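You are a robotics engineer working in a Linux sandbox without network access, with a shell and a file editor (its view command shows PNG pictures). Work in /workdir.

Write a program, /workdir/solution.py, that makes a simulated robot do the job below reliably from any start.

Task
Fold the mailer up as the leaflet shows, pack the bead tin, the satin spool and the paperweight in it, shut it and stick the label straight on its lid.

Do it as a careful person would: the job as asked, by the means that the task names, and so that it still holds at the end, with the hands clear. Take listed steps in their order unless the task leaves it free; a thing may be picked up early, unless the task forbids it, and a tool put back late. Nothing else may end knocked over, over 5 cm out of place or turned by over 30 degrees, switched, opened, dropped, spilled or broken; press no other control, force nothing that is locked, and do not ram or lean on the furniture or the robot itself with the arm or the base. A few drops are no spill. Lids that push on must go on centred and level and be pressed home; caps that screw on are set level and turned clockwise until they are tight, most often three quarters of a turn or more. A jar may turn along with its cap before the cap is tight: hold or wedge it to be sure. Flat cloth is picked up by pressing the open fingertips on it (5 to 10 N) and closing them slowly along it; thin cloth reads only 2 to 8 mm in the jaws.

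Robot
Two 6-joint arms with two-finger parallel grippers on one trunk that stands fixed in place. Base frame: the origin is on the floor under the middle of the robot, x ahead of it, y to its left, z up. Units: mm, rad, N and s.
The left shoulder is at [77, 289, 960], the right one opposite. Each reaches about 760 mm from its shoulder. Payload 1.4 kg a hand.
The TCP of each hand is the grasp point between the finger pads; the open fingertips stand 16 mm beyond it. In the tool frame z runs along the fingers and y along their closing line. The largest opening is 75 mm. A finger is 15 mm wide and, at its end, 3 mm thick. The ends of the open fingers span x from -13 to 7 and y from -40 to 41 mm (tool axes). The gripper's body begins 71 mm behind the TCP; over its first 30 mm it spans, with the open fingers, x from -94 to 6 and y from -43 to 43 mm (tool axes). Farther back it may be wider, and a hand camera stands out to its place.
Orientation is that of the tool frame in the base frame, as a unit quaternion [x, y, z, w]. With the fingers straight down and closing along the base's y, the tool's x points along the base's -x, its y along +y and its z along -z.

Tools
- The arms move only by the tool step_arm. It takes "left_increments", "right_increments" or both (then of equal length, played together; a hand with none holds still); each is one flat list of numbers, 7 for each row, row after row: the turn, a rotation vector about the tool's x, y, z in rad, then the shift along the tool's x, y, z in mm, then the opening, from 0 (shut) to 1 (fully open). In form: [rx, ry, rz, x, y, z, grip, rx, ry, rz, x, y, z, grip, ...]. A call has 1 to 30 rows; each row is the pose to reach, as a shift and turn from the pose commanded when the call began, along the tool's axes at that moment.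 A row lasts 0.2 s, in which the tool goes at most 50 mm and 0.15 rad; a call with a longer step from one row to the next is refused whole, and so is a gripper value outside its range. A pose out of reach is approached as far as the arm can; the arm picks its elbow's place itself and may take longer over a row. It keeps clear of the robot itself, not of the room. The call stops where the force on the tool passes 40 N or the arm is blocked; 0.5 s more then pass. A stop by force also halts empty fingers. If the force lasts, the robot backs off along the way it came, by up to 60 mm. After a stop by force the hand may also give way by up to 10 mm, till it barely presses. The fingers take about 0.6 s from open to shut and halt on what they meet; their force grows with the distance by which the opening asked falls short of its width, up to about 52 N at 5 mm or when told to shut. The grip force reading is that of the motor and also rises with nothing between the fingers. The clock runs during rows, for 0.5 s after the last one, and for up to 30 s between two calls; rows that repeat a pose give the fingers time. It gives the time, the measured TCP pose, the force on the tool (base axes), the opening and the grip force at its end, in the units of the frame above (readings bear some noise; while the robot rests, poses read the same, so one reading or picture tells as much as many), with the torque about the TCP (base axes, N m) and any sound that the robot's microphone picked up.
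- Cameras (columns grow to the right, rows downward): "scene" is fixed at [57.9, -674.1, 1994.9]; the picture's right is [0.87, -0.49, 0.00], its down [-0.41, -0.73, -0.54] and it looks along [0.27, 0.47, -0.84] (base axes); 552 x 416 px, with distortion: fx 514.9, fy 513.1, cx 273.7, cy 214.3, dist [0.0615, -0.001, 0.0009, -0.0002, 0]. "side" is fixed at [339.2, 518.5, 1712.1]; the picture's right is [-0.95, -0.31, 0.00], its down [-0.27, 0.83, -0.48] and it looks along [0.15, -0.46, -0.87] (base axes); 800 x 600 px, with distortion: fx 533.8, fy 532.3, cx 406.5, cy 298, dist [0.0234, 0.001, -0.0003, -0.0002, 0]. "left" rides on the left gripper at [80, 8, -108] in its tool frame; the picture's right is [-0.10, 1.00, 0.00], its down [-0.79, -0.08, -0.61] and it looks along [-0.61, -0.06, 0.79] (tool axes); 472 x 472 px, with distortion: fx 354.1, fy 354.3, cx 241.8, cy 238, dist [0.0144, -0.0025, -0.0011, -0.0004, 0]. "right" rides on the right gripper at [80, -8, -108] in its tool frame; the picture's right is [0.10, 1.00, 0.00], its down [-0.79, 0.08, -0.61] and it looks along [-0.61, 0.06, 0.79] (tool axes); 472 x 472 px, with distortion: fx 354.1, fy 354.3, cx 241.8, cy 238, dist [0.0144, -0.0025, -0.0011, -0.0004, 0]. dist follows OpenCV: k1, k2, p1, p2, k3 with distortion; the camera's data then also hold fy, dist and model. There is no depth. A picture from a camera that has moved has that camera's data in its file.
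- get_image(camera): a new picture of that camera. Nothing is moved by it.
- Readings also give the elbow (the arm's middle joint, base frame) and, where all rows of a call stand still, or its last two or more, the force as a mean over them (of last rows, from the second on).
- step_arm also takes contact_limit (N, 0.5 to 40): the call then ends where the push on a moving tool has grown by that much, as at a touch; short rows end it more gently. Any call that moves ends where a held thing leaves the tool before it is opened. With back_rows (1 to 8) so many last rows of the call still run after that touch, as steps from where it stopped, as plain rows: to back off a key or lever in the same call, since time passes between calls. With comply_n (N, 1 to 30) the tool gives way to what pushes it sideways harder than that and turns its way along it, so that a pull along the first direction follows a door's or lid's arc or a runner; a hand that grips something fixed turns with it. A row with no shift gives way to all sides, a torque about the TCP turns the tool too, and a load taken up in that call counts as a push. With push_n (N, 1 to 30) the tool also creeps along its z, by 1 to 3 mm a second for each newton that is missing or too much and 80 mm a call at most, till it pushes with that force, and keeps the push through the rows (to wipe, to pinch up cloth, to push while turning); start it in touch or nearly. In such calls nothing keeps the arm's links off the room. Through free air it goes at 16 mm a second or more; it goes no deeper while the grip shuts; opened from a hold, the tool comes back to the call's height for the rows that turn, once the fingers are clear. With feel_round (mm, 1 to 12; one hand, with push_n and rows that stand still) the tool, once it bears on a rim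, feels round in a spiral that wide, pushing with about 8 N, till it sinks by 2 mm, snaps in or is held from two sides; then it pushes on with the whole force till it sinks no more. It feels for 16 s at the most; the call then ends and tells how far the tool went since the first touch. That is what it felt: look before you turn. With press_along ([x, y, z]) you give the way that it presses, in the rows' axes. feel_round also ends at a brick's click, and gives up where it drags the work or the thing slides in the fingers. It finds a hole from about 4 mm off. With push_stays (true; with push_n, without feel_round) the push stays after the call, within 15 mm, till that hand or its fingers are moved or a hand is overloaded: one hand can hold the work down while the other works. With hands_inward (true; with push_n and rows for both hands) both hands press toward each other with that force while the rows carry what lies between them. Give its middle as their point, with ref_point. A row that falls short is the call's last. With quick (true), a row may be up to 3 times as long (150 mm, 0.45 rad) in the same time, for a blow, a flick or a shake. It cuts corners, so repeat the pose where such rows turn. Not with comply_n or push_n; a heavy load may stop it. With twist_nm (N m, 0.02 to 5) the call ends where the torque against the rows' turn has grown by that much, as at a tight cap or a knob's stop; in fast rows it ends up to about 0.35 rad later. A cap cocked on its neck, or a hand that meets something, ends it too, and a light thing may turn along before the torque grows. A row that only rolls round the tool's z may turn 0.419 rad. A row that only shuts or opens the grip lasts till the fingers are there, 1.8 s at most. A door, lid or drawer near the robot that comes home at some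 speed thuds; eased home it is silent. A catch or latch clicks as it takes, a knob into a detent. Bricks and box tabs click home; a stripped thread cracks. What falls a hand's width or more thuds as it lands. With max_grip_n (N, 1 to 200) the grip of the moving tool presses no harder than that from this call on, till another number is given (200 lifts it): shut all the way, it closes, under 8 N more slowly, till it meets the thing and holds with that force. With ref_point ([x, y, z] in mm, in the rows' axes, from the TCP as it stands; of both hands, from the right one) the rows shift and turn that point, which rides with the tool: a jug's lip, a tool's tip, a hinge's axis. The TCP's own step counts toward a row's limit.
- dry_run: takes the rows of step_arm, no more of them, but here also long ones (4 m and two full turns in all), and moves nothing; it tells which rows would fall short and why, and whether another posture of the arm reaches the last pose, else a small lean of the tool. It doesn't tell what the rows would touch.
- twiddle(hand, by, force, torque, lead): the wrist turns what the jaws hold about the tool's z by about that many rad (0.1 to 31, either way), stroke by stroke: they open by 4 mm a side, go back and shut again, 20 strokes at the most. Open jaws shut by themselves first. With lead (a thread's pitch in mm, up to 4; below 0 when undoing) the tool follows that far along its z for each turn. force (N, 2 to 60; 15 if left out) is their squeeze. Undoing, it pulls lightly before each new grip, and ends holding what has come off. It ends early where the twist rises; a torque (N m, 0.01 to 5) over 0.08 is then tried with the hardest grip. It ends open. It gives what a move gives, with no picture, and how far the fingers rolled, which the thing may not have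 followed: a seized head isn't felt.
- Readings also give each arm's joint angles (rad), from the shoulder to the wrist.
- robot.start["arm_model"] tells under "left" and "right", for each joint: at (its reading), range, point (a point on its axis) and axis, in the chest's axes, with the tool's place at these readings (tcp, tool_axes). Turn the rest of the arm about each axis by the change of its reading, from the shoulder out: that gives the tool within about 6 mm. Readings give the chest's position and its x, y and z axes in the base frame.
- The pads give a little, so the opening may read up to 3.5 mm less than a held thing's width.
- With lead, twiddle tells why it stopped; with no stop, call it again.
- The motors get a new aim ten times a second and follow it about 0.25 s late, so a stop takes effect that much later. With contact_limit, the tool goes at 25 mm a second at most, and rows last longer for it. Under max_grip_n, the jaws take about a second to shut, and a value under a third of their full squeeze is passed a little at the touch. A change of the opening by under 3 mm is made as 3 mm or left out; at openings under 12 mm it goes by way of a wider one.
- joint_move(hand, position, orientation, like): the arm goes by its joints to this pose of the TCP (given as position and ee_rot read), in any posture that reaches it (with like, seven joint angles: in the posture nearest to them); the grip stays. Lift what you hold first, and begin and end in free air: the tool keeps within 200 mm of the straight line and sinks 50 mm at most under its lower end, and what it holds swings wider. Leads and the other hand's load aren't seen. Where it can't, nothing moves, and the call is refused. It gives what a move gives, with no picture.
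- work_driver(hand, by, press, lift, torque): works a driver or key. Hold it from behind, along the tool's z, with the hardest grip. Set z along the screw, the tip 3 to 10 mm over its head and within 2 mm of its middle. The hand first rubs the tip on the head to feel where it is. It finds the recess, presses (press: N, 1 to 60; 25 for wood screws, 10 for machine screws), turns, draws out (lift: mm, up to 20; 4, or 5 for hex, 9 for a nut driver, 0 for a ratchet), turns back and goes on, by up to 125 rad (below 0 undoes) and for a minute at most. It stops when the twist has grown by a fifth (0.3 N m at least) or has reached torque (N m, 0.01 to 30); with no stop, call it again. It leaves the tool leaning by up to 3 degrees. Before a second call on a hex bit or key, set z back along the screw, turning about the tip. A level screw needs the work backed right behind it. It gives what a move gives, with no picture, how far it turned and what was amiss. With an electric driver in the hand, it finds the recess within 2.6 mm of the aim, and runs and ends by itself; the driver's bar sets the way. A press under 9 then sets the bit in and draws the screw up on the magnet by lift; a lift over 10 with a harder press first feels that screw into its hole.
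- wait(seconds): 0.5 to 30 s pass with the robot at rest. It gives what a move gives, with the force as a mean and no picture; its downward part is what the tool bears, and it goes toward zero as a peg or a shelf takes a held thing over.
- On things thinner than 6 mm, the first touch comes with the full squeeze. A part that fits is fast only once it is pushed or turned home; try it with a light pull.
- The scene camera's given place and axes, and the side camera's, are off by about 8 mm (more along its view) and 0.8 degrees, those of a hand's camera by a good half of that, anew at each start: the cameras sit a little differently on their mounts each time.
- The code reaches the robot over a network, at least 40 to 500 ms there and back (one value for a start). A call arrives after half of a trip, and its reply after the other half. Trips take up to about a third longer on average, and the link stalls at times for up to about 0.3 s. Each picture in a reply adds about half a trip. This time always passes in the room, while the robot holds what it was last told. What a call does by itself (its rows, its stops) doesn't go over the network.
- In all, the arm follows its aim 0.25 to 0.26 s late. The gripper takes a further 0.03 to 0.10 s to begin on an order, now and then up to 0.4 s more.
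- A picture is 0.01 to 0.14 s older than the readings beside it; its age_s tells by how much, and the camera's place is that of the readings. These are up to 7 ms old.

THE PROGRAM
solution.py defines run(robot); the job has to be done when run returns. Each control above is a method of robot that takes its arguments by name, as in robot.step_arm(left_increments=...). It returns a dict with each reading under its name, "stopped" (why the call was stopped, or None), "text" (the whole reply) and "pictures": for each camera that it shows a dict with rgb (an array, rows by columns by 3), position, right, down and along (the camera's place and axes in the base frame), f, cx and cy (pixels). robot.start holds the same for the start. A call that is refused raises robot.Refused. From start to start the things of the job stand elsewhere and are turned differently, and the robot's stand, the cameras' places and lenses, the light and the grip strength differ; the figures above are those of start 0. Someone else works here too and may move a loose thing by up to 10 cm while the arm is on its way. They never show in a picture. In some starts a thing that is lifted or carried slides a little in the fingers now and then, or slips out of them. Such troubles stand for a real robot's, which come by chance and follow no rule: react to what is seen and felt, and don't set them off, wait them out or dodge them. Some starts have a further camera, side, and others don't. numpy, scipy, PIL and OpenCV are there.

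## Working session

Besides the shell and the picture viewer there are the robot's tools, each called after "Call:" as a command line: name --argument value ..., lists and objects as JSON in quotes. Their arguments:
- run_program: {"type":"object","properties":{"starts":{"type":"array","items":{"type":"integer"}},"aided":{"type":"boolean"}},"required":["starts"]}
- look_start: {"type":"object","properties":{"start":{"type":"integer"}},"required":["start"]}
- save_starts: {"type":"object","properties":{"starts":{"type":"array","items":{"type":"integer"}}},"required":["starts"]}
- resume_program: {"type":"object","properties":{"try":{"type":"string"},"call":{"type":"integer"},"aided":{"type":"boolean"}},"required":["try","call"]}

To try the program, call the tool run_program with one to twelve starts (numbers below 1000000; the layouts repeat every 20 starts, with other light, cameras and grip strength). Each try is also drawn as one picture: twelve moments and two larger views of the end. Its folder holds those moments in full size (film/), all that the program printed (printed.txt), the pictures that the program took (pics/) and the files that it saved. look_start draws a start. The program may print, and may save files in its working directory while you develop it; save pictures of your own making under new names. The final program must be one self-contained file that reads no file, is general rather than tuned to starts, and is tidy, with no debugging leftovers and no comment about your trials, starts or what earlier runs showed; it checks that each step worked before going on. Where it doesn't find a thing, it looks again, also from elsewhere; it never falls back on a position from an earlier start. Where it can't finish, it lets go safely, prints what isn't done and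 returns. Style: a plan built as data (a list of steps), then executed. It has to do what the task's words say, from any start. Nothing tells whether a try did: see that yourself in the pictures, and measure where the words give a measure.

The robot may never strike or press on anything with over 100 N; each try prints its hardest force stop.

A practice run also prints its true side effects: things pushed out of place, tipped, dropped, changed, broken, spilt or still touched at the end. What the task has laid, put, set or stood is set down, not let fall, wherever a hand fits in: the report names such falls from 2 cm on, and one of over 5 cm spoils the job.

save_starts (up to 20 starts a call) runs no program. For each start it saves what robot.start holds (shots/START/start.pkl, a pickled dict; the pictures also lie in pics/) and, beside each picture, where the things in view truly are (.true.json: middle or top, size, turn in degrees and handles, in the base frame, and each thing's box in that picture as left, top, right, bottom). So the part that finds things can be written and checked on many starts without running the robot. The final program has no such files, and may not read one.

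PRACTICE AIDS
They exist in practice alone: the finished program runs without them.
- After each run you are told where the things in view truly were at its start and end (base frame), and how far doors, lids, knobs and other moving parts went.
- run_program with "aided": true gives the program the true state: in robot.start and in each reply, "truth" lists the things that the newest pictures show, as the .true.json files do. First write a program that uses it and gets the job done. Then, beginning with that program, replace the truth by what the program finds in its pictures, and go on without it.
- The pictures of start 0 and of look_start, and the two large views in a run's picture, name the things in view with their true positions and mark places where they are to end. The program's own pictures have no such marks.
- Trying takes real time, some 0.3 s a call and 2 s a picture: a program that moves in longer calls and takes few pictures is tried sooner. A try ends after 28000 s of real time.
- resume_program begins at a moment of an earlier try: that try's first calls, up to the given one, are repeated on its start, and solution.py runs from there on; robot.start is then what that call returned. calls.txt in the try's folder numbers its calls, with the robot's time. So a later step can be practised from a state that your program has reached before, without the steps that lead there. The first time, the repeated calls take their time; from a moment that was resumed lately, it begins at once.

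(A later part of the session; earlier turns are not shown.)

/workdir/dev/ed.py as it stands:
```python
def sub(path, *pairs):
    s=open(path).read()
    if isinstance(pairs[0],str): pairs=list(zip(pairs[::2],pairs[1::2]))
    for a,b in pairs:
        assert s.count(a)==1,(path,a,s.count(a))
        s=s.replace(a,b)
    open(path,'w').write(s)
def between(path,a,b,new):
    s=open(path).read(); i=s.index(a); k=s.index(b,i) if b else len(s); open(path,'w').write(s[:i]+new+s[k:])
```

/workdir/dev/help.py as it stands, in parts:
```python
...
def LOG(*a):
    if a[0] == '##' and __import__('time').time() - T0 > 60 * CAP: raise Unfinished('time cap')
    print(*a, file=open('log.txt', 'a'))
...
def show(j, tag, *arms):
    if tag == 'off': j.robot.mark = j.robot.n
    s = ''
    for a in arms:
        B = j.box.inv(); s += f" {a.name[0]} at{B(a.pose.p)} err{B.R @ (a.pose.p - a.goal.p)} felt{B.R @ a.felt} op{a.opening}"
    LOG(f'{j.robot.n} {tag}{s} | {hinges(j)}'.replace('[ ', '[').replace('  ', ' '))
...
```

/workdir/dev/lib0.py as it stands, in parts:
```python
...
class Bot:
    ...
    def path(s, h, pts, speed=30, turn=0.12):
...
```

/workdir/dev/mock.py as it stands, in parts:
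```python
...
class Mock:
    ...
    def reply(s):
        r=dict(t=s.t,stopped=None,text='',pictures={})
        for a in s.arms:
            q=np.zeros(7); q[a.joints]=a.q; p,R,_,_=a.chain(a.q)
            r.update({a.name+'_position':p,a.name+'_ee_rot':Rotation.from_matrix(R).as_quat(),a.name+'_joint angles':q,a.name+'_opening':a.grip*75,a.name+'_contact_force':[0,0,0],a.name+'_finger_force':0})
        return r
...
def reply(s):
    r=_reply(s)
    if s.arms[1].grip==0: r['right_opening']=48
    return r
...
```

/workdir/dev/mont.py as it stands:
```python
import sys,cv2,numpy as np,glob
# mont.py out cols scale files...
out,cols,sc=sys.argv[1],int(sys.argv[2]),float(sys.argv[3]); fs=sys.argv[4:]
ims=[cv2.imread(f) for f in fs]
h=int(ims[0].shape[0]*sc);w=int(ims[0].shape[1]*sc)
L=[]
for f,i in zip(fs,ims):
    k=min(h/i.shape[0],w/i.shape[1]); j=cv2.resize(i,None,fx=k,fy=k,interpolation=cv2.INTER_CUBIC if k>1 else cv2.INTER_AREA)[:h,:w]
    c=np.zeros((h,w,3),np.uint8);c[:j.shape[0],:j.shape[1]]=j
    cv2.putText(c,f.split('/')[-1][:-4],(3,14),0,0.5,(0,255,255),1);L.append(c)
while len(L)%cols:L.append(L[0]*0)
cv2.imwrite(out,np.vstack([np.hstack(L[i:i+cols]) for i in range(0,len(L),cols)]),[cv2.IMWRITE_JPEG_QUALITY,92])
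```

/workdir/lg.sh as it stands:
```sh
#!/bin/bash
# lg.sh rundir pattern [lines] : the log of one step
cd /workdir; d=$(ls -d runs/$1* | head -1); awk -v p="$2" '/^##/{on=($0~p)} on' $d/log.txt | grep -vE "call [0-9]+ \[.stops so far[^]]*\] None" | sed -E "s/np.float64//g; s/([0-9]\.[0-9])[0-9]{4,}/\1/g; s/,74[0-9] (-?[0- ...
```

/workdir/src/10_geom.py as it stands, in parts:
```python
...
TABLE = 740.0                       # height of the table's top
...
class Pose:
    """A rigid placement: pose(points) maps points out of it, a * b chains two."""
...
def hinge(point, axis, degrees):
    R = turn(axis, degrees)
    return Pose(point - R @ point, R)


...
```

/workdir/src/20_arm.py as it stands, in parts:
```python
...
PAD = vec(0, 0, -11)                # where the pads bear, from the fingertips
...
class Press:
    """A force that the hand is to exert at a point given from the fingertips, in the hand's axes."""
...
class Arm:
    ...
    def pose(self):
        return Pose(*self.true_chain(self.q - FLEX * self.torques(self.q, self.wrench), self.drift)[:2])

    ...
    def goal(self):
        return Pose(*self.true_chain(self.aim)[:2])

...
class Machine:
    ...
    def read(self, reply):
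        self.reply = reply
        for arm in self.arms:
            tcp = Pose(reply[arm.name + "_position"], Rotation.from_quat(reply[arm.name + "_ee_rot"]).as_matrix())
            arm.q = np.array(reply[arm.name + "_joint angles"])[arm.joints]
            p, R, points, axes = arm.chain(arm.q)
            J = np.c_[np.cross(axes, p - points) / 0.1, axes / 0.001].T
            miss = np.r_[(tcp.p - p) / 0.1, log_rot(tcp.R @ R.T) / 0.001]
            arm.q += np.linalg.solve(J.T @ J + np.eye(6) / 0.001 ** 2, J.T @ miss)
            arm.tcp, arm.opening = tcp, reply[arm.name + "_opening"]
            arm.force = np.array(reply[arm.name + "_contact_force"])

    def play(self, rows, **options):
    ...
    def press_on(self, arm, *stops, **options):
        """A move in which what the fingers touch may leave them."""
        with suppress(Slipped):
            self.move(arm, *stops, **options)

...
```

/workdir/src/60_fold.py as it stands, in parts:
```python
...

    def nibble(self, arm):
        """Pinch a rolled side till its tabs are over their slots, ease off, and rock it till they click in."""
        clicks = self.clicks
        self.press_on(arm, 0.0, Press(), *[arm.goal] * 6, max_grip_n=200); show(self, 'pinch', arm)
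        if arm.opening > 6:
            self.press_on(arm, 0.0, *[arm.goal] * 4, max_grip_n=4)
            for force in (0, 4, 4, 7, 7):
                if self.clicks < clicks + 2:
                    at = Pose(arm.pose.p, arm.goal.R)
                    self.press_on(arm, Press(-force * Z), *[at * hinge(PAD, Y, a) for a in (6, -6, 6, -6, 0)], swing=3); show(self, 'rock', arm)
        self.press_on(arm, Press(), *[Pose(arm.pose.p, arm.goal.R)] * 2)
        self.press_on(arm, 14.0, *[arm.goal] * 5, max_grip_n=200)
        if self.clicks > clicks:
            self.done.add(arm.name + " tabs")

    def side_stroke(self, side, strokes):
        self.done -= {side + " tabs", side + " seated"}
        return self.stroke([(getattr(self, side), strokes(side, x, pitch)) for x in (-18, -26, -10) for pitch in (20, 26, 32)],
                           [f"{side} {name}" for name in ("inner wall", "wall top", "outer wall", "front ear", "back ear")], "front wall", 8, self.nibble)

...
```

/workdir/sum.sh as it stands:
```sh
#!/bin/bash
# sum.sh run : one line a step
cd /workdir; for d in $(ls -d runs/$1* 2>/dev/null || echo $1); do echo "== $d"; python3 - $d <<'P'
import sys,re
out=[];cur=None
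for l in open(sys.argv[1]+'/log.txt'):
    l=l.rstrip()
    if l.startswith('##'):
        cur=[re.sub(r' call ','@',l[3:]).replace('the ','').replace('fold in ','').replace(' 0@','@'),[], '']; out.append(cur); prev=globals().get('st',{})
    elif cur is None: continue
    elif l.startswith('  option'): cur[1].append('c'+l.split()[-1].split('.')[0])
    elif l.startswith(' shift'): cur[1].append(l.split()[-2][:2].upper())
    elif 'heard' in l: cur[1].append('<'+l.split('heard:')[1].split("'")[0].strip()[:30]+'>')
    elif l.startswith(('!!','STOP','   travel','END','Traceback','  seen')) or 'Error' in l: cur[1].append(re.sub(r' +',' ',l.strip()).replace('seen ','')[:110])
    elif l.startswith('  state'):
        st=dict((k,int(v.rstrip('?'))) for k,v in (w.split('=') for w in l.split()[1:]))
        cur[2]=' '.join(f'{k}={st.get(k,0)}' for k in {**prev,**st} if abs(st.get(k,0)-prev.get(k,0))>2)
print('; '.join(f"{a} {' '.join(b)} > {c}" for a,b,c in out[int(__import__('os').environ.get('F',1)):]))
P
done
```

```bash
cd /workdir; d=$(ls -d runs/* | tail -1); echo $d; grep -vE "^ *(pin |stroke|look|resync)" $d/log.txt | sed -E 's/M[0-9]+,[0-9]+//; s/  +/ /g' | cut -c1-170
```

```text
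runs/092_start39
550 pin l at[-56. 46.2 42.1] err[0.9 1.7 -1.3] felt[-0.2 -0.4 -8.2] op2.7 | ,742 -9 t0 Llidwg=7.3 Lfe=90.6 lid=0.9 fw=85.8 Lbe=88.7 bw=92.1 Rfe=90.6
552 [2, 11] r at[ -4.3 -218.7 6.9] err[0.7 -2.9 2.9] felt[0.2 1.9 -1.6] op14.1 | ,742 -9 t0 Riw=6.1 Rwt=25.7
553 [2, 21] r at[ -4.8 -204.1 24.7] err[0.7 -0.6 -0.8] felt[0. 0.9 0.2] op14.1 | ,742 -9 t0 Riw=7.5 Rwt=31.7 Row=1.3
554 [12, 27] r at[ -4.2 -181.8 51.8] err[2. 2.1 2.1] felt[-0. 1.3 -0.3] op14.1 | ,742 -9 t0 Rlidwg=-1.1 Riw=12.1 Rwt=46.2 Row=8.7 Rbe=87.6
555 [28, 27] r at[ -5.5 -169.1 68.6] err[2.9 -0.5 -0. ] felt[-0.3 1.7 0.1] op21.9 | ,742 -9 t1 Riw=13.2 Rwt=49.6 Row=20.1
556 [44, 27] r at[ -7.3 -150.7 84.1] err[3.2 -0.7 -0.2] felt[-0.3 1.5 -0.1] op31.5 | ,742 -9 t1 Row=36.1
557 [59, 27] r at[ -8.4 -127.6 95.2] err[3.8 1.3 2. ] felt[-0.4 1.3 -0.5] op42.6 | ,742 -9 t0 Row=54.1
558 [75, 27] r at[-10.9 -105.4 94.8] err[2.6 2.1 2. ] felt[-0.7 0.2 -0.1] op52.4 | ,742 -9 t0 Row=69.3 Rbe=88.6
559 [91, 27] r at[-11.9 -75.7 86.3] err[1. 4.3 -1.1] felt[-1. -0.2 -0.9] op52.4 | ,742 -9 t0 Rwt=50.7 Row=86.9
560 [91, 34] r at[-12.4 -71.8 78.7] err[-0.8 5.3 -0.7] felt[-0.8 -0.5 -0.9] op61.9 | ,742 -9 t0 Riw=14.4 Rwt=54.6 Row=90.3 Rbe=89.9
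561 [91, 42] r at[-12. -68.6 64.4] err[-2.1 4.3 -2.7] felt[-0.3 0.1 -1.3] op67.1 | ,741 -9 t0 Riw=15.4 Rwt=70.7
562 [91, 50] r at[-11.6 -62.4 53.4] err[-3.1 3. -2.4] felt[0.2 0.9 -1.8] op59.1 | ,741 -9 t0 Riw=14.4 Rwt=84.7
563 [91, 58] r at[-10.5 -64.3 44.9] err[-3.1 1.6 0.6] felt[0.5 1.7 -2.4] op53.2 | ,741 -9 t0 bw=90.9 Rwt=97.1
564 [91, 66] r at[-9.7 -67.3 38.8] err[-2.6 1.6 4.5] felt[0.9 2.3 -3.1] op45.0 | ,741 -9 t0 Riw=27.4 Rwt=98.4
565 [91, 74] r at[-9.3 -73. 33.9] err[-2. 1.5 6.8] felt[1.1 2.9 -3.4] op32.3 | ,741 -9 t0 Riw=45.9
566 [91, 82] r at[-9.2 -78.3 31.6] err[-1.4 2. 8.7] felt[1.3 3.3 -4. ] op21.1 | ,742 -9 t0 Riw=66.4 Rwt=94.2
567 [91, 86] r at[-8.8 -79.6 32.1] err[-0.5 4. 10.9] felt[1. 2.9 -3.6] op16.5 | ,741 -8 t0 Riw=86.8 Rwt=79.9 Rbe=91.6
T 567 before wt79.9 iw86.8 ow90.4 op16.5 ff29.2 at[-8.8 -79.6 32.1] f[1. 2.9 -3.6]
T 568 full wt69.0 iw111.0 ow90.0 op8.7 ff32.4 at[-7.5 -83.4 32.4] f[1. 1.4 -3.1]
T 569 ease4 wt69.1 iw111.0 ow90.0 op8.7 ff32.2 at[-7.6 -83.4 32.4] f[1. 1.5 -3.2]
T 570 ease4 wt69.1 iw111.0 ow90.0 op8.7 ff32.3 at[-7.6 -83.5 32.4] f[1. 1.5 -3.2]
T 571 ease3 wt69.1 iw111.0 ow90.1 op8.7 ff32.1 at[-7.6 -83.4 32.4] f[1.1 1.6 -3.2]
T 572 ease6 wt69.1 iw111.0 ow90.1 op8.7 ff31.7 at[-7.6 -83.4 32.4] f[1.1 1.6 -3.2]
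T 573 ease2 wt69.1 iw111.0 ow90.1 op8.7 ff31.4 at[-7.6 -83.4 32.4] f[1.1 1.6 -3.3]
T 574 ease12 wt69.1 iw111.0 ow90.1 op8.7 ff32.4 at[-7.5 -83.5 32.5] f[1.1 1.6 -3.3]
T 575 ease4 wt69.0 iw111.0 ow90.1 op8.7 ff32.2 at[-7.5 -83.5 32.5] f[1.1 1.6 -3.3]
T 576 end wt72.2 iw101.1 ow89.4 op13.9 ff1.7 at[-6.8 -81.8 30.6] f[0.4 0.6 -1.8]
577 off | ,742 -8 t0 Riw=62.8 Rfe=87.4 Rwt=53.3 Row=51.8 Rbe=88.0
 state fw=85 bw=89 Lfe=89 Lbe=88 Llidwg=8 Rfe=89 Rbe=86 Row=51 Rwt=57 Riw=58
590 pin l at[-52.5 -4.3 44.8] err[4.5 1.2 1.3] felt[-0.7 -0.1 -8. ] op2.5 | ,742 -8 t0 fw=84.7 bw=89.5
592 [44, 58] r at[-16.6 -97.3 55.2] err[1.4 -0.7 -0.5] felt[-0.4 -0.6 0.7] op72.0 | ,742 -8 t0 
593 [60, 58] r at[-18.1 -83.2 62.9] err[0.9 0.1 0.3] felt[-0.2 0.1 1. ] op72.0 | ,742 -8 t0 Row=61.4
594 [75, 58] r at[-18.4 -69.4 66.4] err[0.6 1. 1.9] felt[0.1 1.8 0.4] op72.0 | ,742 -8 t0 Row=79.7
595 [91, 58] r at[-18.8 -58.9 64.6] err[-0.1 -1.6 2.5] felt[0.6 4.5 -1.1] op72.2 | ,742 -8 t0 Rfe=90.1 Row=90.4 Rbe=90.0
596 [91, 58] r at[-19.9 -69.2 36.7] err[-1.8 -4.1 -6.7] felt[-0.1 1.4 -1. ] op47.3 | ,742 -8 t0 Riw=69.8 Rwt=60.7 Row=86.2
597 [91, 66] r at[-19.7 -69.6 30.5] err[-2.9 -5.5 -7.5] felt[0.3 2.4 -1.2] op41.6 | ,741 -8 t0 Riw=75.0 Rwt=64.9 Row=89.5
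598 [91, 74] r at[-19.2 -72.7 27.1] err[-3.6 -6.1 -4.1] felt[0.8 3.1 -2. ] op35.9 | ,741 -8 t0 Riw=79.9 Rwt=67.9
599 [91, 82] r at[-20.1 -79.6 25.9] err[-5.4 -6.6 -5.5] felt[0.9 3.3 -1.8] op21.3 | ,742 -8 t0 Riw=90.3 Rwt=74.5 Row=90.4
600 [91, 86] r at[-19.3 -82.2 26.6] err[-6.1 -6.7 -7.5] felt[0.7 3.1 -0.4] op14.2 | ,742 -8 t0 Riw=103.7 Rwt=70.0
T 600 before wt70.0 iw103.7 ow90.4 op14.2 ff1.8 at[-19.3 -82.2 26.6] f[0.7 3.1 -0.4]
T 601 full wt67.7 iw112.3 ow90.4 op8.6 ff59.2 at[-17.6 -84.2 27.1] f[0.5 1.2 0.7]
T 602 ease4 wt68.0 iw112.0 ow90.4 op9.3 ff7.1 at[-17.3 -84.4 27.1] f[0.4 1.2 0.9]
T 603 rock0,4 wt73.9 iw106.3 ow90.1 op9.3 ff6.8 at[-17.4 -84.7 26.5] f[-0.1 0.2 -0.2]
 call 604 ['heard: click, click'] None
T 604 rock4,4 wt79.8 iw100.5 ow90.2 op9.3 ff7.1 at[-18. -83.8 24.6] f[-0.4 -0.6 -2.2]
T 606 end wt79.8 iw99.4 ow89.6 op14.2 ff0.1 at[-18.4 -84.6 25.1] f[0.1 0.2 -0.2]
607 off | ,743 -8 t2 fw=87.0 Riw=99.4 Rwt=79.8
 state fw=88 bw=88 Lfe=90 Lbe=88 Llidwg=8 Rfe=90 Rbe=90 Row=90 Rwt=90 Riw=90
```

```bash
cd /workdir; python3 - <<'P'
import sys; sys.path.insert(0,'dev')
from ed import *
between('src/60_fold.py','    def nibble(','    def side_stroke(','''    def nibble(self, arm):
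        """Pinch a rolled side till its tabs are over their slots, ease off, and rock it till they click in."""
        clicks = self.clicks
        for _ in range(3):
            self.press_on(arm, 0.0, Press(), *[arm.goal] * 6, max_grip_n=200); show(self, 'pinch', arm)
            self.press_on(arm, 0.0, *[arm.goal] * 4, max_grip_n=4); LOG('  eased', arm.squeeze)
            if arm.squeeze < 13 and arm.opening < 11:
                break
            self.press_on(arm, 14.0, *[arm.goal] * 5, max_grip_n=200)
        for force, grip in ((0, 4), (4, 4), (4, 4), (7, 4), (7, 4), (11, 8), (14, 11)):
            if self.clicks < clicks + 2 and 6 < arm.opening < 11 and arm.pose.p[2] > TABLE + 12:
                at = Pose(arm.pose.p, arm.goal.R)
                self.press_on(arm, Press(-force * Z), *[at * hinge(PAD, Y, a) for a in (6, -6, 6, -6, 0)], swing=3, max_grip_n=grip); show(self, 'rock', arm)
        self.press_on(arm, Press(), *[Pose(arm.pose.p, arm.goal.R)] * 2)
        self.press_on(arm, max(14, arm.opening + 4), *[arm.goal] * 5, max_grip_n=200)
        if self.clicks > clicks:
            self.done.add(arm.name + " tabs")

''')
sub('src/20_arm.py','''            arm.tcp, arm.opening = tcp, reply[arm.name + "_opening"]
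            arm.force = np.array(reply[arm.name + "_contact_force"])
''','''            arm.tcp, arm.opening, arm.squeeze = tcp, reply[arm.name + "_opening"], reply[arm.name + "_finger_force"]
''')
P
grep -n "\.force\b" src/*.py dev/help.py dev/mock.py | grep -v "press.force\|self.force" ; grep -n "finger_force" dev/mock.py; ./sum.sh 091 | sed -E 's/@[0-9]+//g; s/ > [^;]*;/;/g; s/ c[0-9]+//g' | sed -E 's/; (roll right side|crease right side).*//' | cut -c1-700
```

```text
18:            r.update({a.name+'_position':p,a.name+'_ee_rot':Rotation.from_matrix(R).as_quat(),a.name+'_joint angles':q,a.name+'_opening':a.grip*75,a.name+'_contact_force':[0,0,0],a.name+'_finger_force':0})
== runs/091_start29
start back wall SL; start front wall; lift front wall; lift back wall; raise back wall; raise front wall; right back ear DR; left back ear SL; right front ear; left front ear
== runs/091_start30
start back wall SL; start front wall SL; lift front wall SL; lift back wall; raise back wall SL; raise front wall SL; right back ear SL; left back ear cinf SL; right front ear; left front ear
== runs/091_start32
start back wall SL; start front wall SL; lift front wall SL; lift back wall; raise back wall; raise front wall; right back ear DR; left back ear SL travel left 3 left lid wing 9; right front ear; left front ear
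== runs/091_start33
start back wall SL SL; start front wall SL; lift front wall; lift back wall; raise back wall; raise front wall; right back ear DR travel left 3 left lid wing 2; right back ear 1; left back ear DR travel left 3 left lid wing 34; right front ear; left front ear SL
== runs/091_start35
start back wall SL; start front wall SL fw!51; lift front wall SL; lift back wall; raise back wall travel right 3 paperweight 71; raise front wall; right back ear SL travel left 3 left lid wing 11; right back ear 1; left back ear SL; left back ear 1; right front ear; left front ear
== runs/091_start36
start back wall SL; start front wall cinf SL; lift front wall SL SL; lift back wall; raise back wall; raise front wall; right back ear SL; left back ear DR; right front ear travel left 3 left lid wing 56; left front ear
== runs/091_start37
start back wall SL; start front wall cinf SL; lift front wall SL; lift back wall; raise back wall; raise front wall; right back ear SL; left back ear SL; right front ear; left front ear SL
== runs/091_start39
start back wall SL; start front wall SL Lfe!0 fw!51 tilt7; lift front wall SL; lift back wall; raise back wall SL; raise front wall travel left 3 trunk 57; right back ear SL; left back ear SL DR; left back ear 1; right front ear; left front ear
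== runs/091_start40
start back wall SL; start front wall; lift front wall; lift back wall; raise back wall; raise front wall; right back ear; left back ear cinf SL !! fold in the left back ear the hands have no room for it; left back ear 1 SL !! fold in the left back ear the hands have no room for it; left back ear 2 SL; right front ear; left front ear
== runs/091_start42
start back wall SL; start front wall SL SL; lift front wall; lift back wall; raise back wall; raise front wall; right back ear; left back ear SL DR; right front ear; left front ear !! fold in the left front ear the arm stopped short: out of reach; left front ear 1 !! fold in the left front ear the arm stopped short: out of reach; left front ear 2 DR
== runs/091_start45
start back wall SL SL; start front wall; lift front wall; lift back wall; raise back wall; raise front wall; right back ear SL; right back ear 1; left back ear DR; left back ear 1; right front ear; left front ear
== runs/091_start47
start back wall SL; start front wall SL; lift front wall; lift back wall; raise back wall; raise front wall; right back ear SL; left back ear SL; left back ear 1; right front ear; left front ear
```

```bash
cd /workdir; X='^ *(look|lag|slide|pin |best_key|push )' W=230 ./lg.sh 091_start40 'left back ear' 26; X='^ *(look|lag|slide|best_key|option)' W=260 ./lg.sh 091_start42 'left front ear 0' 12; ./sum.sh 091_start32 | sed -E 's/.*(roll right side@)/\1/' | cut -c1-1800
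```

```text
## fold in the left back ear 0 call 275
 option [380.1 37.7] -26 inf
 option [400. 40.] 20 988.8
 option [385. 40.] 10 42.7
 option [400. 80.] 28 106.3
 shift [385. 40.] 10 slide 0
 state fw=87 bw=79 Lfe=-5 Lbe=-19 Rfe=-13 Rbe=84
!! fold in the left back ear the hands have no room for it
 state fw=87 bw=79 Lfe=-5 Lbe=-19 Rfe=-13 Rbe=84
## fold in the left back ear 1 call 300
 option [389.8 43.7] 6 990.2
 option [400. 40.] 20 989.6
 option [400. 100.] 28 149.0
 shift [400. 100.] 28 slide 0
 state fw=87 bw=78 Lfe=-4 Lbe=-19 Rfe=-13 Rbe=84
!! fold in the left back ear the hands have no room for it
 state fw=87 bw=78 Lfe=-4 Lbe=-19 Rfe=-13 Rbe=84
## fold in the left back ear 2 call 327
 option [400. 40.] 20 990.0
 option [385. 40.] 10 46.0
 option [400. 100.] 28 153.9
 shift [385. 40.] 10 slide 0
 state fw=86 bw=77 Lfe=-5 Lbe=-19 Rfe=-13 Rbe=84
349 pin r at[-12.9 -161.5 3.2] err[2.1 -1.5 -0.5] felt[-0.4 0.1 -11.8] op60.1 | M393,63 12 bw=77.6 lid=-0.5
351 [-21] l at[78.8 121.3 5.7] err[-1.3 0.4 -2.7] felt[0.1 -0. 0.6] | M393,63 12 
359 [150] l at[29.8 53.9 17.2] err[1.1 4.6 -1.1] felt[1.3 -1.6 -0.5] | M394,63,747 11 t3 Row=3.2 Lbe=143.0 bw=69.9
## fold in the left front ear 0 call 398
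 pin right [-15. -130. 3.8] 60.0 [-0. 1. 0.3] [-0. 0.3 -1. ] twist 0.74 (38, 'right back ear')
 push left front ear 150 [(9.1), inf] 9.5 ('left front ear', (0, 0), (13.0)) ('left', ((2.3), 'stand'), 'slant', [20, 3, 2, 2, 2, 2, 2, 0])
401 pin r at[-14.4 -132. 4.9] err[0.6 -2. 1.1] felt[-0.4 0.3 -11.8] op59.5 | M400,113 28 
 call 402 ["left hand out of reach, approached as far as the arm can: row 14 (row 14: the arm would meet the robot's body; short by 4.0 mm and 0.017 rad)"] None
!! fold in the left front ear the arm stopped short: out of reach
 resync [0. -0.1 -0.1]
 state fw=82 bw=75 Lfe=-5 Lbe=88 Rfe=86 Rbe=85
== runs/091_start32
roll right side@515 c19 c18 c12 c14 c12 DR <click, click> > Rbe=90 Rwt=90 Riw=90 Row=90; seat right tabs@568 c1 > ; crease left side@581 c23 c9 DR > Lwt=14 Liw=13; roll left side@613 c16 cinf c1 DR <click, click> > Lbe=90 Lwt=90 Liw=90 Low=90; seat left tabs@663 c1 > ; pack paperweight@677 c15 DR !! pack the paperweight stopped in row 6 (right hand): the held thing left the tool; the commanded pose is now > ; pack paperweight 1@715 c15 travel right 3 tuck 23 > ; pack satin spool@741 c17 > ; pack bead tin@765 c9 > ; fold tuck flap@790 c16 DR > tuck=71; fold left wing@831 c2 > Llidwg=93; fold right wing@856 c2 > Rlidwg=96; shut lid@882 c1 DR Llidwg!94 > bw=91 tuck=84 Llidwg=70 lid=88; lay label on lid@921 c9 Llidwg!94 > ; press label on@954 c0 Llidwg!94 END cpu 443 > 
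```

```bash
cd /workdir; grep -E "^  label|held" runs/091_start32*/log.txt runs/091_start42*/log.txt | cut -d: -f2- | cut -c1-260 | tail -12; python3 dev/mont.py /tmp/a.png 4 0.6 $(ls runs/091_start32*/s*_{up,over,pin,out,end}_*.png runs/091_start42*/s*_{over,out,end}_*.png 2>/dev/null| sort | head -8)
```

```text
  label out {'centre': [395.0, 105.0, 805.0], 'size': [60.0, 90.0, 0.0], 'yaw': -114.0, 'tilt': 3, 'foot_top_z': [803.0, 806.0]} in box [ 5.4 -3.  65. ] 0.1
  label end {'centre': [395.0, 105.0, 804.0], 'size': [60.0, 90.0, 0.0], 'yaw': -114.0, 'tilt': 3, 'foot_top_z': [802.0, 806.0]} in box [ 4.5 -1.9 64. ] 0.3
   call 125 ['stopped in row 3 (left hand): the held thing left the tool; the commanded pose is now the measured one'] stopped in row 3 (left hand): the held thing left the tool; the commanded pose is now the measured one
  label at {'centre': [341.0, 496.0, 815.0], 'size': [60.0, 90.0, 0.0], 'yaw': -86.0, 'tilt': 0, 'foot_top_z': [814.0, 816.0]} in box [-198.8  344.8   75. ] 28.7
  label shut {'centre': [348.0, 495.0, 826.0], 'size': [60.0, 90.0, 0.0], 'yaw': -86.0, 'tilt': 0, 'foot_top_z': [815.0, 838.0]} in box [-192.   346.8   86. ] 28.7
  held [-23.6   0.8  11.4] [-23.7   0.    9.7] [ 0.7 -0.  -0.7]
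  label up {'centre': [357.0, 497.0, 887.0], 'size': [60.0, 90.0, 0.0], 'yaw': -86.0, 'tilt': 53, 'foot_top_z': [851.0, 923.0]} in box [-184.6  352.4  147. ] 28.7
  label over {'centre': [394.0, 89.0, 850.0], 'size': [60.0, 90.0, 0.0], 'yaw': -115.0, 'tilt': 53, 'foot_top_z': [814.0, 885.0]} in box [ 19.8  -2.6 110. ] -0.3
  label lay {'centre': [383.0, 95.0, 815.0], 'size': [60.0, 90.0, 0.0], 'yaw': -115.0, 'tilt': 5, 'foot_top_z': [804.0, 827.0]} in box [ 7.3 -1.8 75. ] -0.3
  label pin {'centre': [383.0, 95.0, 815.0], 'size': [60.0, 90.0, 0.0], 'yaw': -115.0, 'tilt': 2, 'foot_top_z': [804.0, 827.0]} in box [ 7.3 -1.8 75. ] -0.3
  label out {'centre': [378.0, 97.0, 804.0], 'size': [60.0, 90.0, 0.0], 'yaw': -115.0, 'tilt': 3, 'foot_top_z': [802.0, 806.0]} in box [ 1.9 -2.1 64. ] -0.3
  label end {'centre': [378.0, 97.0, 804.0], 'size': [60.0, 90.0, 0.0], 'yaw': -115.0, 'tilt': 3, 'foot_top_z': [802.0, 806.0]} in box [ 2.  -1.9 64. ] -0.3
```

View /tmp/a.png

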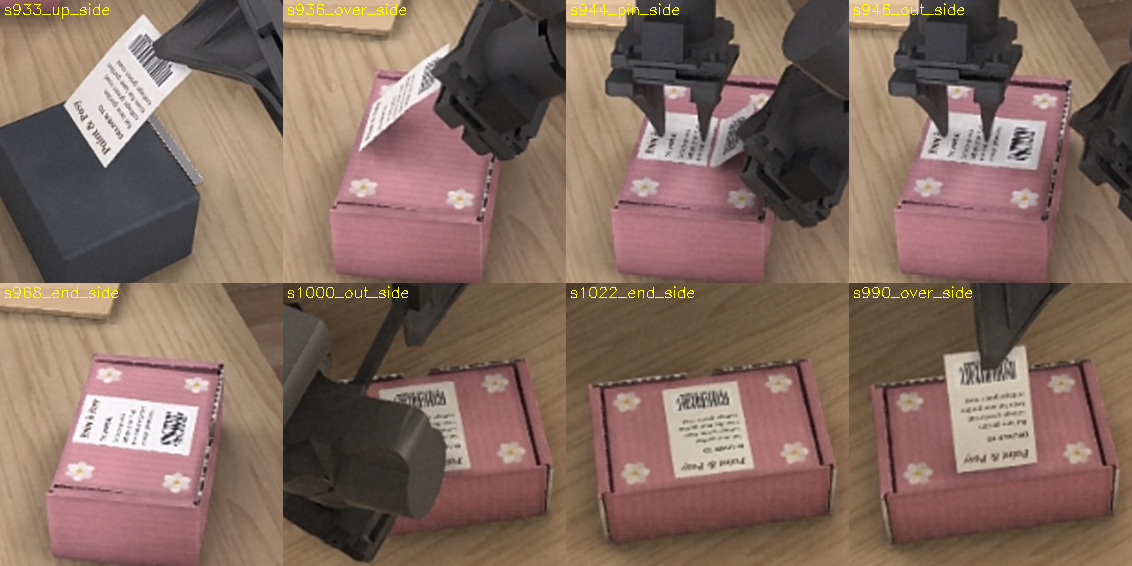

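```bash
cd /workdir; ls; wc -l src/*.py; cat build.sh; cat dev/e1.py; cat dev/help.py
```

```text
__pycache__
build.sh
calib1.py
calib2.py
chk.sh
dev
fitshape.py
hin.py
last.sh
lg.sh
ov.py
pics
runs
shots
solution.py
src
src_old1
start0
sum.sh
t1.py
t2.py
t3.py
t4.py
v
   107 src/10_geom.py
    91 src/15_cam.py
   283 src/20_arm.py
    99 src/30_blank.py
   136 src/32_model.py
    87 src/34_find.py
   134 src/36_see.py
    21 src/40_job.py
   186 src/45_look.py
   176 src/50_moves.py
   109 src/55_shift.py
   401 src/60_fold.py
    66 src/70_pack.py
    75 src/75_lid.py
    65 src/78_label.py
   122 src/80_plan.py
    12 src/90_run.py
  2170 total
#!/bin/bash
# build.sh exp.py [run checkpoint] : library + dev helpers + experiment
cd /workdir; cat src/[0-8]*.py dev/help.py "$1" > solution.py
if [ -n "$2" ]; then python3 - "$2" "$3" >> solution.py <<'P'
import sys,pickle,base64,zlib,glob
f=glob.glob(f'runs/{sys.argv[1]}*/ck_{sys.argv[2]}.pkl');assert len(f)==1,f
b=open(f[0],'rb').read();print('\nRESUME =',repr(base64.b64encode(zlib.compress(b))))
print('resume',f[0].split('/')[1],'call',pickle.loads(b)['n'],file=sys.stderr)
P
fi
python3 -m py_compile solution.py

def experiment(j):
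    whole(j)


import pickle, os, base64, zlib, traceback
np.set_printoptions(precision=1, suppress=True, linewidth=200)
RESUME = None
PARTS = 3
T0, CAP = __import__('time').time(), 62
def LOG(*a):
    if a[0] == '##' and __import__('time').time() - T0 > 60 * CAP: raise Unfinished('time cap')
    print(*a, file=open('log.txt', 'a'))
class Proxy:
    def __init__(s, r, n=0):
        s.r, s.n, s.start, s.Refused = r, n, r.start, r.Refused; s.mark = 0; s.truth = {}; s.fresh = set(); s.note(r.start); s.npic = 0
    def note(s, r):
        if 'truth' in r:
            s.fresh = {t['name'] for t in r['truth']}
            for t in r['truth']: s.truth[t['name']] = dict(t, seen=s.n)
    def __getattr__(s, k):
        def f(*a, **kw):
            r = getattr(s.r, k)(*a, **kw); s.n += 1; s.note(r)
            if k == 'get_image': s.lastpic = r
            if 'text' in r:
                odd = [l for l in r['text'].split('\n') if l and not l.startswith(('t:', 'left_', 'right_', 'chest', 'left joints', 'right joints', 'taken', 'stops so far'))]
                if odd or r.get('stopped'): LOG('   call', s.n, odd, r.get('stopped'))
            return r
        return f
def _plain(o):
    if isinstance(o, Pose): return ('__pose', o.p, o.R)
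    if isinstance(o, Camera): return None
    if isinstance(o, Slab): return ('__slab', _plain(vars(o)))
    if isinstance(o, dict): return {k: _plain(v) for k, v in o.items() if not isinstance(k, Arm)}
    if isinstance(o, list): return [_plain(v) for v in o]
    return o
def _rich(o):
    if isinstance(o, tuple) and len(o) == 2 and isinstance(o[0], str) and o[0] == '__slab':
        b = Slab.__new__(Slab); vars(b).update(_rich(o[1])); return b
    if isinstance(o, tuple) and len(o) == 3 and isinstance(o[0], str) and o[0] == '__pose': return Pose(o[1], o[2])
    if isinstance(o, dict): return {k: _rich(v) for k, v in o.items()}
    if isinstance(o, list): return [_rich(v) for v in o]
    return o
def state(j):
    return dict(n=j.robot.n, job=_plain({k: v for k, v in vars(j).items() if k not in ('robot', 'reply', 'left', 'right', 'arms')}), arms=[_plain(vars(a)) for a in j.arms])
def ckpt(j, name):
    pickle.dump(state(j), open(f'ck_{name}.pkl', 'wb')); LOG('== ckpt', name, 'call', j.robot.n, 't', j.reply['t'])
def load_state(j, S):
    j.arms = []
    for d in S['arms']:
        a = Arm.__new__(Arm); a.wrench = np.zeros(6); a.load = 0.0; vars(a).update(_rich(d)); a.limits[2, 0] = .3; j.arms.append(a)
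    j.angles = dict.fromkeys(PANELS, 0.0); j.things = {}; j.down = 0; j.clicks = 0
    j.left, j.right = j.arms; vars(j).update(_rich(S['job']))
def begin(robot):
    if RESUME is None:
        j = Job(Proxy(robot)); j.resumed = False; return j
    S = pickle.loads(zlib.decompress(base64.b64decode(RESUME)))
    j = Job.__new__(Job); j.robot = Proxy(robot, S['n']); load_state(j, S); j.resumed = True
    j.reply = robot.start if 't' in robot.start else {'t': 0}
    return j
SHORT = {'left': 'L', 'right': 'R', 'front': 'f', 'back': 'b', 'wall': 'w', 'ear': 'e', 'outer': 'o', 'inner': 'i', 'top': 't', 'lid': 'lid', 'wing': 'wg'}
def hinges(j):
    T = j.robot.truth
    if 'mailer' not in T: return ''
    m = T['mailer']
    return "M%.0f,%.0f,%.0f" % tuple(m['centre']) + f" {m['yaw']+90:.0f} t{m['tilt']} " + ' '.join(''.join(SHORT.get(w, w) for w in n.split()[1:]) + f"={t['now']:.1f}" for n, t in T.items() if 'now' in t and n in j.robot.fresh and changed(n, t['now']))
_was = {}
def changed(n, v):
    if abs(v - _was.get(n, 0)) < .9: return False
    _was[n] = v; return True
def show(j, tag, *arms):
    if tag == 'off': j.robot.mark = j.robot.n
    s = ''
    for a in arms:
        B = j.box.inv(); s += f" {a.name[0]} at{B(a.pose.p)} err{B.R @ (a.pose.p - a.goal.p)} felt{B.R @ a.felt} op{a.opening}"
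    LOG(f'{j.robot.n} {tag}{s} | {hinges(j)}'.replace('[ ', '[').replace('  ', ' '))
def snap(j, tag, *names):
    out = []
    for n in names or ('side',):
        c = j.picture(n); im = c.rgb
        if n in j.fixed:
            u, v = c.at(j.fixed[n]).project(j.box((30, 0, 50))); r = c.focal[0] * 260 / np.linalg.norm(j.fixed[n].p - j.box.p); k = 236 / r
            im = cv2.warpAffine(im, np.array([[k, 0, 236 - k * u], [0, k, 236 - k * v]]), (472, 472), flags=cv2.INTER_CUBIC)
        cv2.imwrite(f's{j.robot.n:03d}_{tag}_{n}.png', im[..., ::-1]); out.append(c)
    LOG(f'{j.robot.n} snap {tag} | {hinges(j)}')
    return out
def run(robot):
    j = begin(robot)
    try:
        experiment(j)
    except Exception:
        LOG(traceback.format_exc()[-900:]); print('EXC')
def tru(j, name):
    return j.robot.truth['mailer ' + name]['now']
def sync(j):
    """box pose from the truth (the model's frame is off the true one by a fixed pose)"""
    m = j.robot.truth['mailer']; T = flat(*m['centre'][:2], m['yaw'] + 90)
    if not hasattr(j, 'off'): j.off = j.box * T.inv()
    j.box = j.off * T
    for n, t in j.robot.truth.items():
        if 'now' in t and t['seen'] >= j.robot.mark: j.angles[n[7:].replace(' flap', '').replace('lid tuck','tuck')] = t['now']
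def slide_to(j, x, y, yaw):
    for _ in range(3):
        sync(j); T = j.off * flat(x, y, yaw); D = j.box.inv() * T
        if np.linalg.norm(D.p) < 12 and abs(D.yaw) < 4: break
        j.slide(T)
        if MOCK: break
    sync(j)
MOCK = False
LAYOUTS = [([473, 375, -3], [479, -275, -8]), ([316, 414, -6], [378, -198, 14]), ([380, 499, 4], [388, -188, 157]), ([433, 442, -23], [382, -226, 15]), ([407, 473, -7], [390, -173, 14]), ([422, 376, -17], [450, -258, 9]), ([467, 346, -11], [420, -302, 3]), ([371, 490, 2], [297, -200, -4]), ([314, 480, -26], [359, -187, -12]), ([464, 511, -30], [463, -103, 0]), ([373, 363, 13], [370, -294, 8]), ([374, 392, -7], [361, -253, 2]), ([413, 430, 10], [455, -244, 155]), ([498, 459, -29], [474, -177, 18]), ([408, 413, -17], [398, -209, 16]), ([474, 324, 5], [427, -343, 0]), ([389, 331, 23], [328, -302, 4]), ([381, 425, 34], [303, -222, -16]), ([432, 378, -24], [430, -289, 3]), ([338, 528, -5], [374, -119, 7])]
def true_things(j, n):
    f, b = LAYOUTS[n % 20]; off = getattr(j, 'off', Pose())
    j.things = dict(feeder=block(off * flat(*f), 62, 62, 76), board=block(off * flat(*b), 130, 60, 28))
def pname(n): return n[7:].replace(' flap', '')
def sync(j):
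    m = j.robot.truth['mailer']; T = flat(*m['centre'][:2], m['yaw'] + 90)
    if not hasattr(j, 'off'): j.off = j.box * T.inv()
    j.box = j.off * T
    seen = {pname(n): t for n, t in j.robot.truth.items() if 'now' in t and t['seen'] >= j.robot.mark}
    for n, t in seen.items(): j.angles[n] = t['now']
    def up(n): return [] if n == 'floor' else [n] + up(PANELS[n][0])
    miss = sorted({p for n in seen for p in up(n)} - set(seen))
    if miss:
        def f(v):
            P = panel_poses(T, {**j.angles, **dict(zip(miss, v))}); out = [(v - [j.angles[k] for k in miss]) * .05]
            for n, t in seen.items():
                o = np.array(PANELS[n][3]); out.append(P[n]((*(o.min(0) + o.max(0)) / 2, 1.1)) - t['centre'])
            return np.concatenate(out)
        j.angles.update(zip(miss, least_squares(f, [j.angles[k] for k in miss], loss='soft_l1').x))
    LOG('  state', ' '.join(''.join(SHORT.get(w, w) for w in n.split()) + f"={a:.0f}" + '?' * (n not in seen) for n, a in j.angles.items() if abs(a) > 3))
def S(j,tag,ck=False,**mock):
    snap(j,tag); sync(j)
    if MOCK: j.angles.update({k.replace('_',' '):v for k,v in mock.items()})
    if ck: ckpt(j,tag)
DEEP=False
def adopt(j, n):
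    j.robot.n = n
    if not MOCK: j.read(j.robot.start)
    for a in j.arms:
        if not MOCK: a.sent, a.aim, a.grip = a.tcp, a.q.copy(), a.opening / 75
        a.wrench = np.zeros(6)

def true_items(j):
    T = j.robot.truth
    if MOCK: T = {t['name']: t for t in __import__('json').load(open('/workdir/shots/14/pics/000_scene.true.json'))['things']}
    j.items = {n: j.off * flat(*T[n]['centre'][:2], T[n]['yaw'], T[n]['foot_top_z'][1]) for n in ('bead tin', 'satin spool', 'paperweight', 'label') if n in T}
def items_in_box(j):
    T = j.robot.truth
    if not MOCK: LOG('  items', [(n, j.box.inv()(j.off(T[n]['centre'])), T[n]['yaw'], T[n]['tilt']) for n in ('bead tin', 'satin spool', 'paperweight', 'label') if n in j.robot.fresh])
def zoom(j, tag, at, r=110, *names):
    for n in names or ('side',):
        c = j.picture(n); u, v = c.at(j.fixed[n]).project(at); k = 236 / (c.focal[0] * r / np.linalg.norm(j.fixed[n].p - at))
        cv2.imwrite(f's{j.robot.n:03d}_{tag}_{n}.png', cv2.warpAffine(c.rgb, np.array([[k, 0, 236 - k * u], [0, k, 236 - k * v]]), (472, 472), flags=cv2.INTER_CUBIC)[..., ::-1])
    label_state(j, tag)
def label_state(j, tag):
    if not MOCK and 'label' in j.robot.fresh:
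        t = j.robot.truth['label']; LOG('  label', tag, {k: v for k, v in t.items() if k not in ('name', 'box', 'seen')}, 'in box', j.box.inv()(j.off(t['centre'])), round(t['yaw'] + 90 + j.off.yaw - j.box.yaw, 1))
def look(j, arm, target, d, pitch, yaw):
    R = hand(yaw) @ turn(Y, pitch); M = arm.true_mount()
    j.travel(arm, Pose(np.array(target, float) - R @ (M.p + d * M.R[:, 2]), R), 75); j.settle()

# ---- final-architecture helpers
JOB = None
PARTS = 99
def solid_error(name, pose):
    T = JOB.robot.truth if JOB else {}
    if name not in T or not hasattr(JOB, 'off'): return ''
    t = T[name]; P = JOB.off.inv() * pose
    return 'err', P.p[:2] - t['centre'][:2], round(wrap(P.yaw - t['yaw'], 90), 1)
def true_state(j):
    k = copy.copy(j); k.angles = dict(j.angles); sync(k); j.off = k.off
    return k.box, k.angles
TRUST = False
SEE = getattr(Job, 'estimate', None)
def nm(n): return ''.join(SHORT.get(w, w) for w in n.split())
def dev_estimate(j, cameras):
    aided = 'mailer' in j.robot.truth
    j.looks = getattr(j, 'looks', 0) + 1
    D = dict(prior=state(j), cams=[(n, j.robot.n - len(cameras) + 1 + i, c.pose.p, c.pose.R) for i, (n, c) in enumerate(zip(('left', 'right', *j.fixed), cameras))])
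    if aided:
        mark = j.robot.n - len(cameras) + 1; m = j.robot.truth['mailer']; box = j.off * flat(*m['centre'][:2], m['yaw'] + 90)
        T = {pname(n): t['now'] for n, t in j.robot.truth.items() if 'now' in t and t['seen'] >= mark}
        D.update(box=(box.p, box.R), angles={**j.angles, **T}, truth=j.robot.truth, mark=mark)
    if not MOCK:
        pickle.dump(D, open(f'look_{j.looks:02d}.pkl', 'wb')); SEE(j, cameras)
    else: mock_effects(j)
    LOG('  state', ' '.join(f"{nm(n)}={a:.0f}" for n, a in j.angles.items() if abs(a) > 3))
    if aided:
        d = box.inv() * j.box; odd = [f"{nm(n)}!{a:.0f}" for n, a in T.items() if abs(j.angles[n] - a) > (3.5 if n in ('front wall', 'back wall') else 7) and not ('top' in n or 'inner' in n)]
        for s in SIDES:
            a, b = T.get(s + ' wall top'), T.get(s + ' inner wall')
            if a is not None and b is not None and (abs(a + b - j.rolled(s)) > 12 or a + b > 150 and a < 78): odd.append(f"{nm(s)}roll!{a:.0f}+{b:.0f}")
        if np.linalg.norm(d.p[:2]) > 4 or abs(d.yaw) > 2: odd.append(f"box!{d.p[0]:.0f},{d.p[1]:.0f},{d.yaw:.0f}")
        if m['tilt'] > 3: odd.append(f"tilt{m['tilt']}")
        if odd: LOG('  seen', *odd)
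    LOG(f'  look {j.looks} call {j.robot.n} box', j.box.p[:2], round(j.box.yaw), 'cpu', round(__import__('time').process_time()), __import__('time').strftime('%M:%S'))
    st = j.stirred; j.stirred = set(); pickle.dump(state(j), open(f'ck_{j.looks}.pkl', 'wb')); j.stirred = st
Job.estimate = dev_estimate
def mock_effects(j):
    A = j.angles
    for n in A: A[n] = np.float64(A[n]) + (.01 if n != 'floor' else 0)
    for n in j.stirred - {'floor'}:
        if n in ('front wall', 'back wall') and A[n] > 80: A[n] = 90
        if 'ear' in n and A[n] < 60: A[n] = 0
        if 'ear' in n and A[n] > 60: A[n] = 86
    if 'lid' in j.stirred and A['lid'] < 80: A['lid'] = 0
_find_blank = Job.find_blank
def dev_find_blank(j):
    out = _find_blank(j)
    if 'mailer' in j.robot.truth:
        m = j.robot.truth['mailer']; j.off = j.box * flat(*m['centre'][:2], m['yaw'] + 90).inv(); LOG(' off', j.off(m['centre']) - m['centre'], round(j.off.yaw, 1))
    return out
Job.find_blank = dev_find_blank
def zoom(j, tag, at, r=110, *names):
    if MOCK: return
    for n in names or [list(j.fixed)[-1]]:
        c = j.view(n); u, v = c.project(at); k = 236 / (c.focal[0] * r / np.linalg.norm(c.pose.p - at))
        cv2.imwrite(f's{j.robot.n:03d}_{tag}_{n}.png', cv2.warpAffine(c.rgb, np.array([[k, 0, 236 - k * u], [0, k, 236 - k * v]]), (472, 472), flags=cv2.INTER_CUBIC)[..., ::-1])
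    label_state(j, tag)
ZOOM = False
def whole(j, until=None):
    global JOB
    JOB = j
    j.stage = getattr(j, 'stage', 0); j.tries = Counter(j.tries)
    if j.resumed: j.cameras = j.views()
    for j.stage in range(j.stage, len(PLAN)):
        if PLAN[j.stage].name == until: break
        try: j.work([PLAN[j.stage]])
        except (Unfinished, Failed) as e:
            LOG('STOP', e); print('STOP', e); j.let_go(); return
    LOG('END cpu', round(__import__('time').process_time())); print('END', sum(j.tries.values()), 'tries', j.reply['t'])
```

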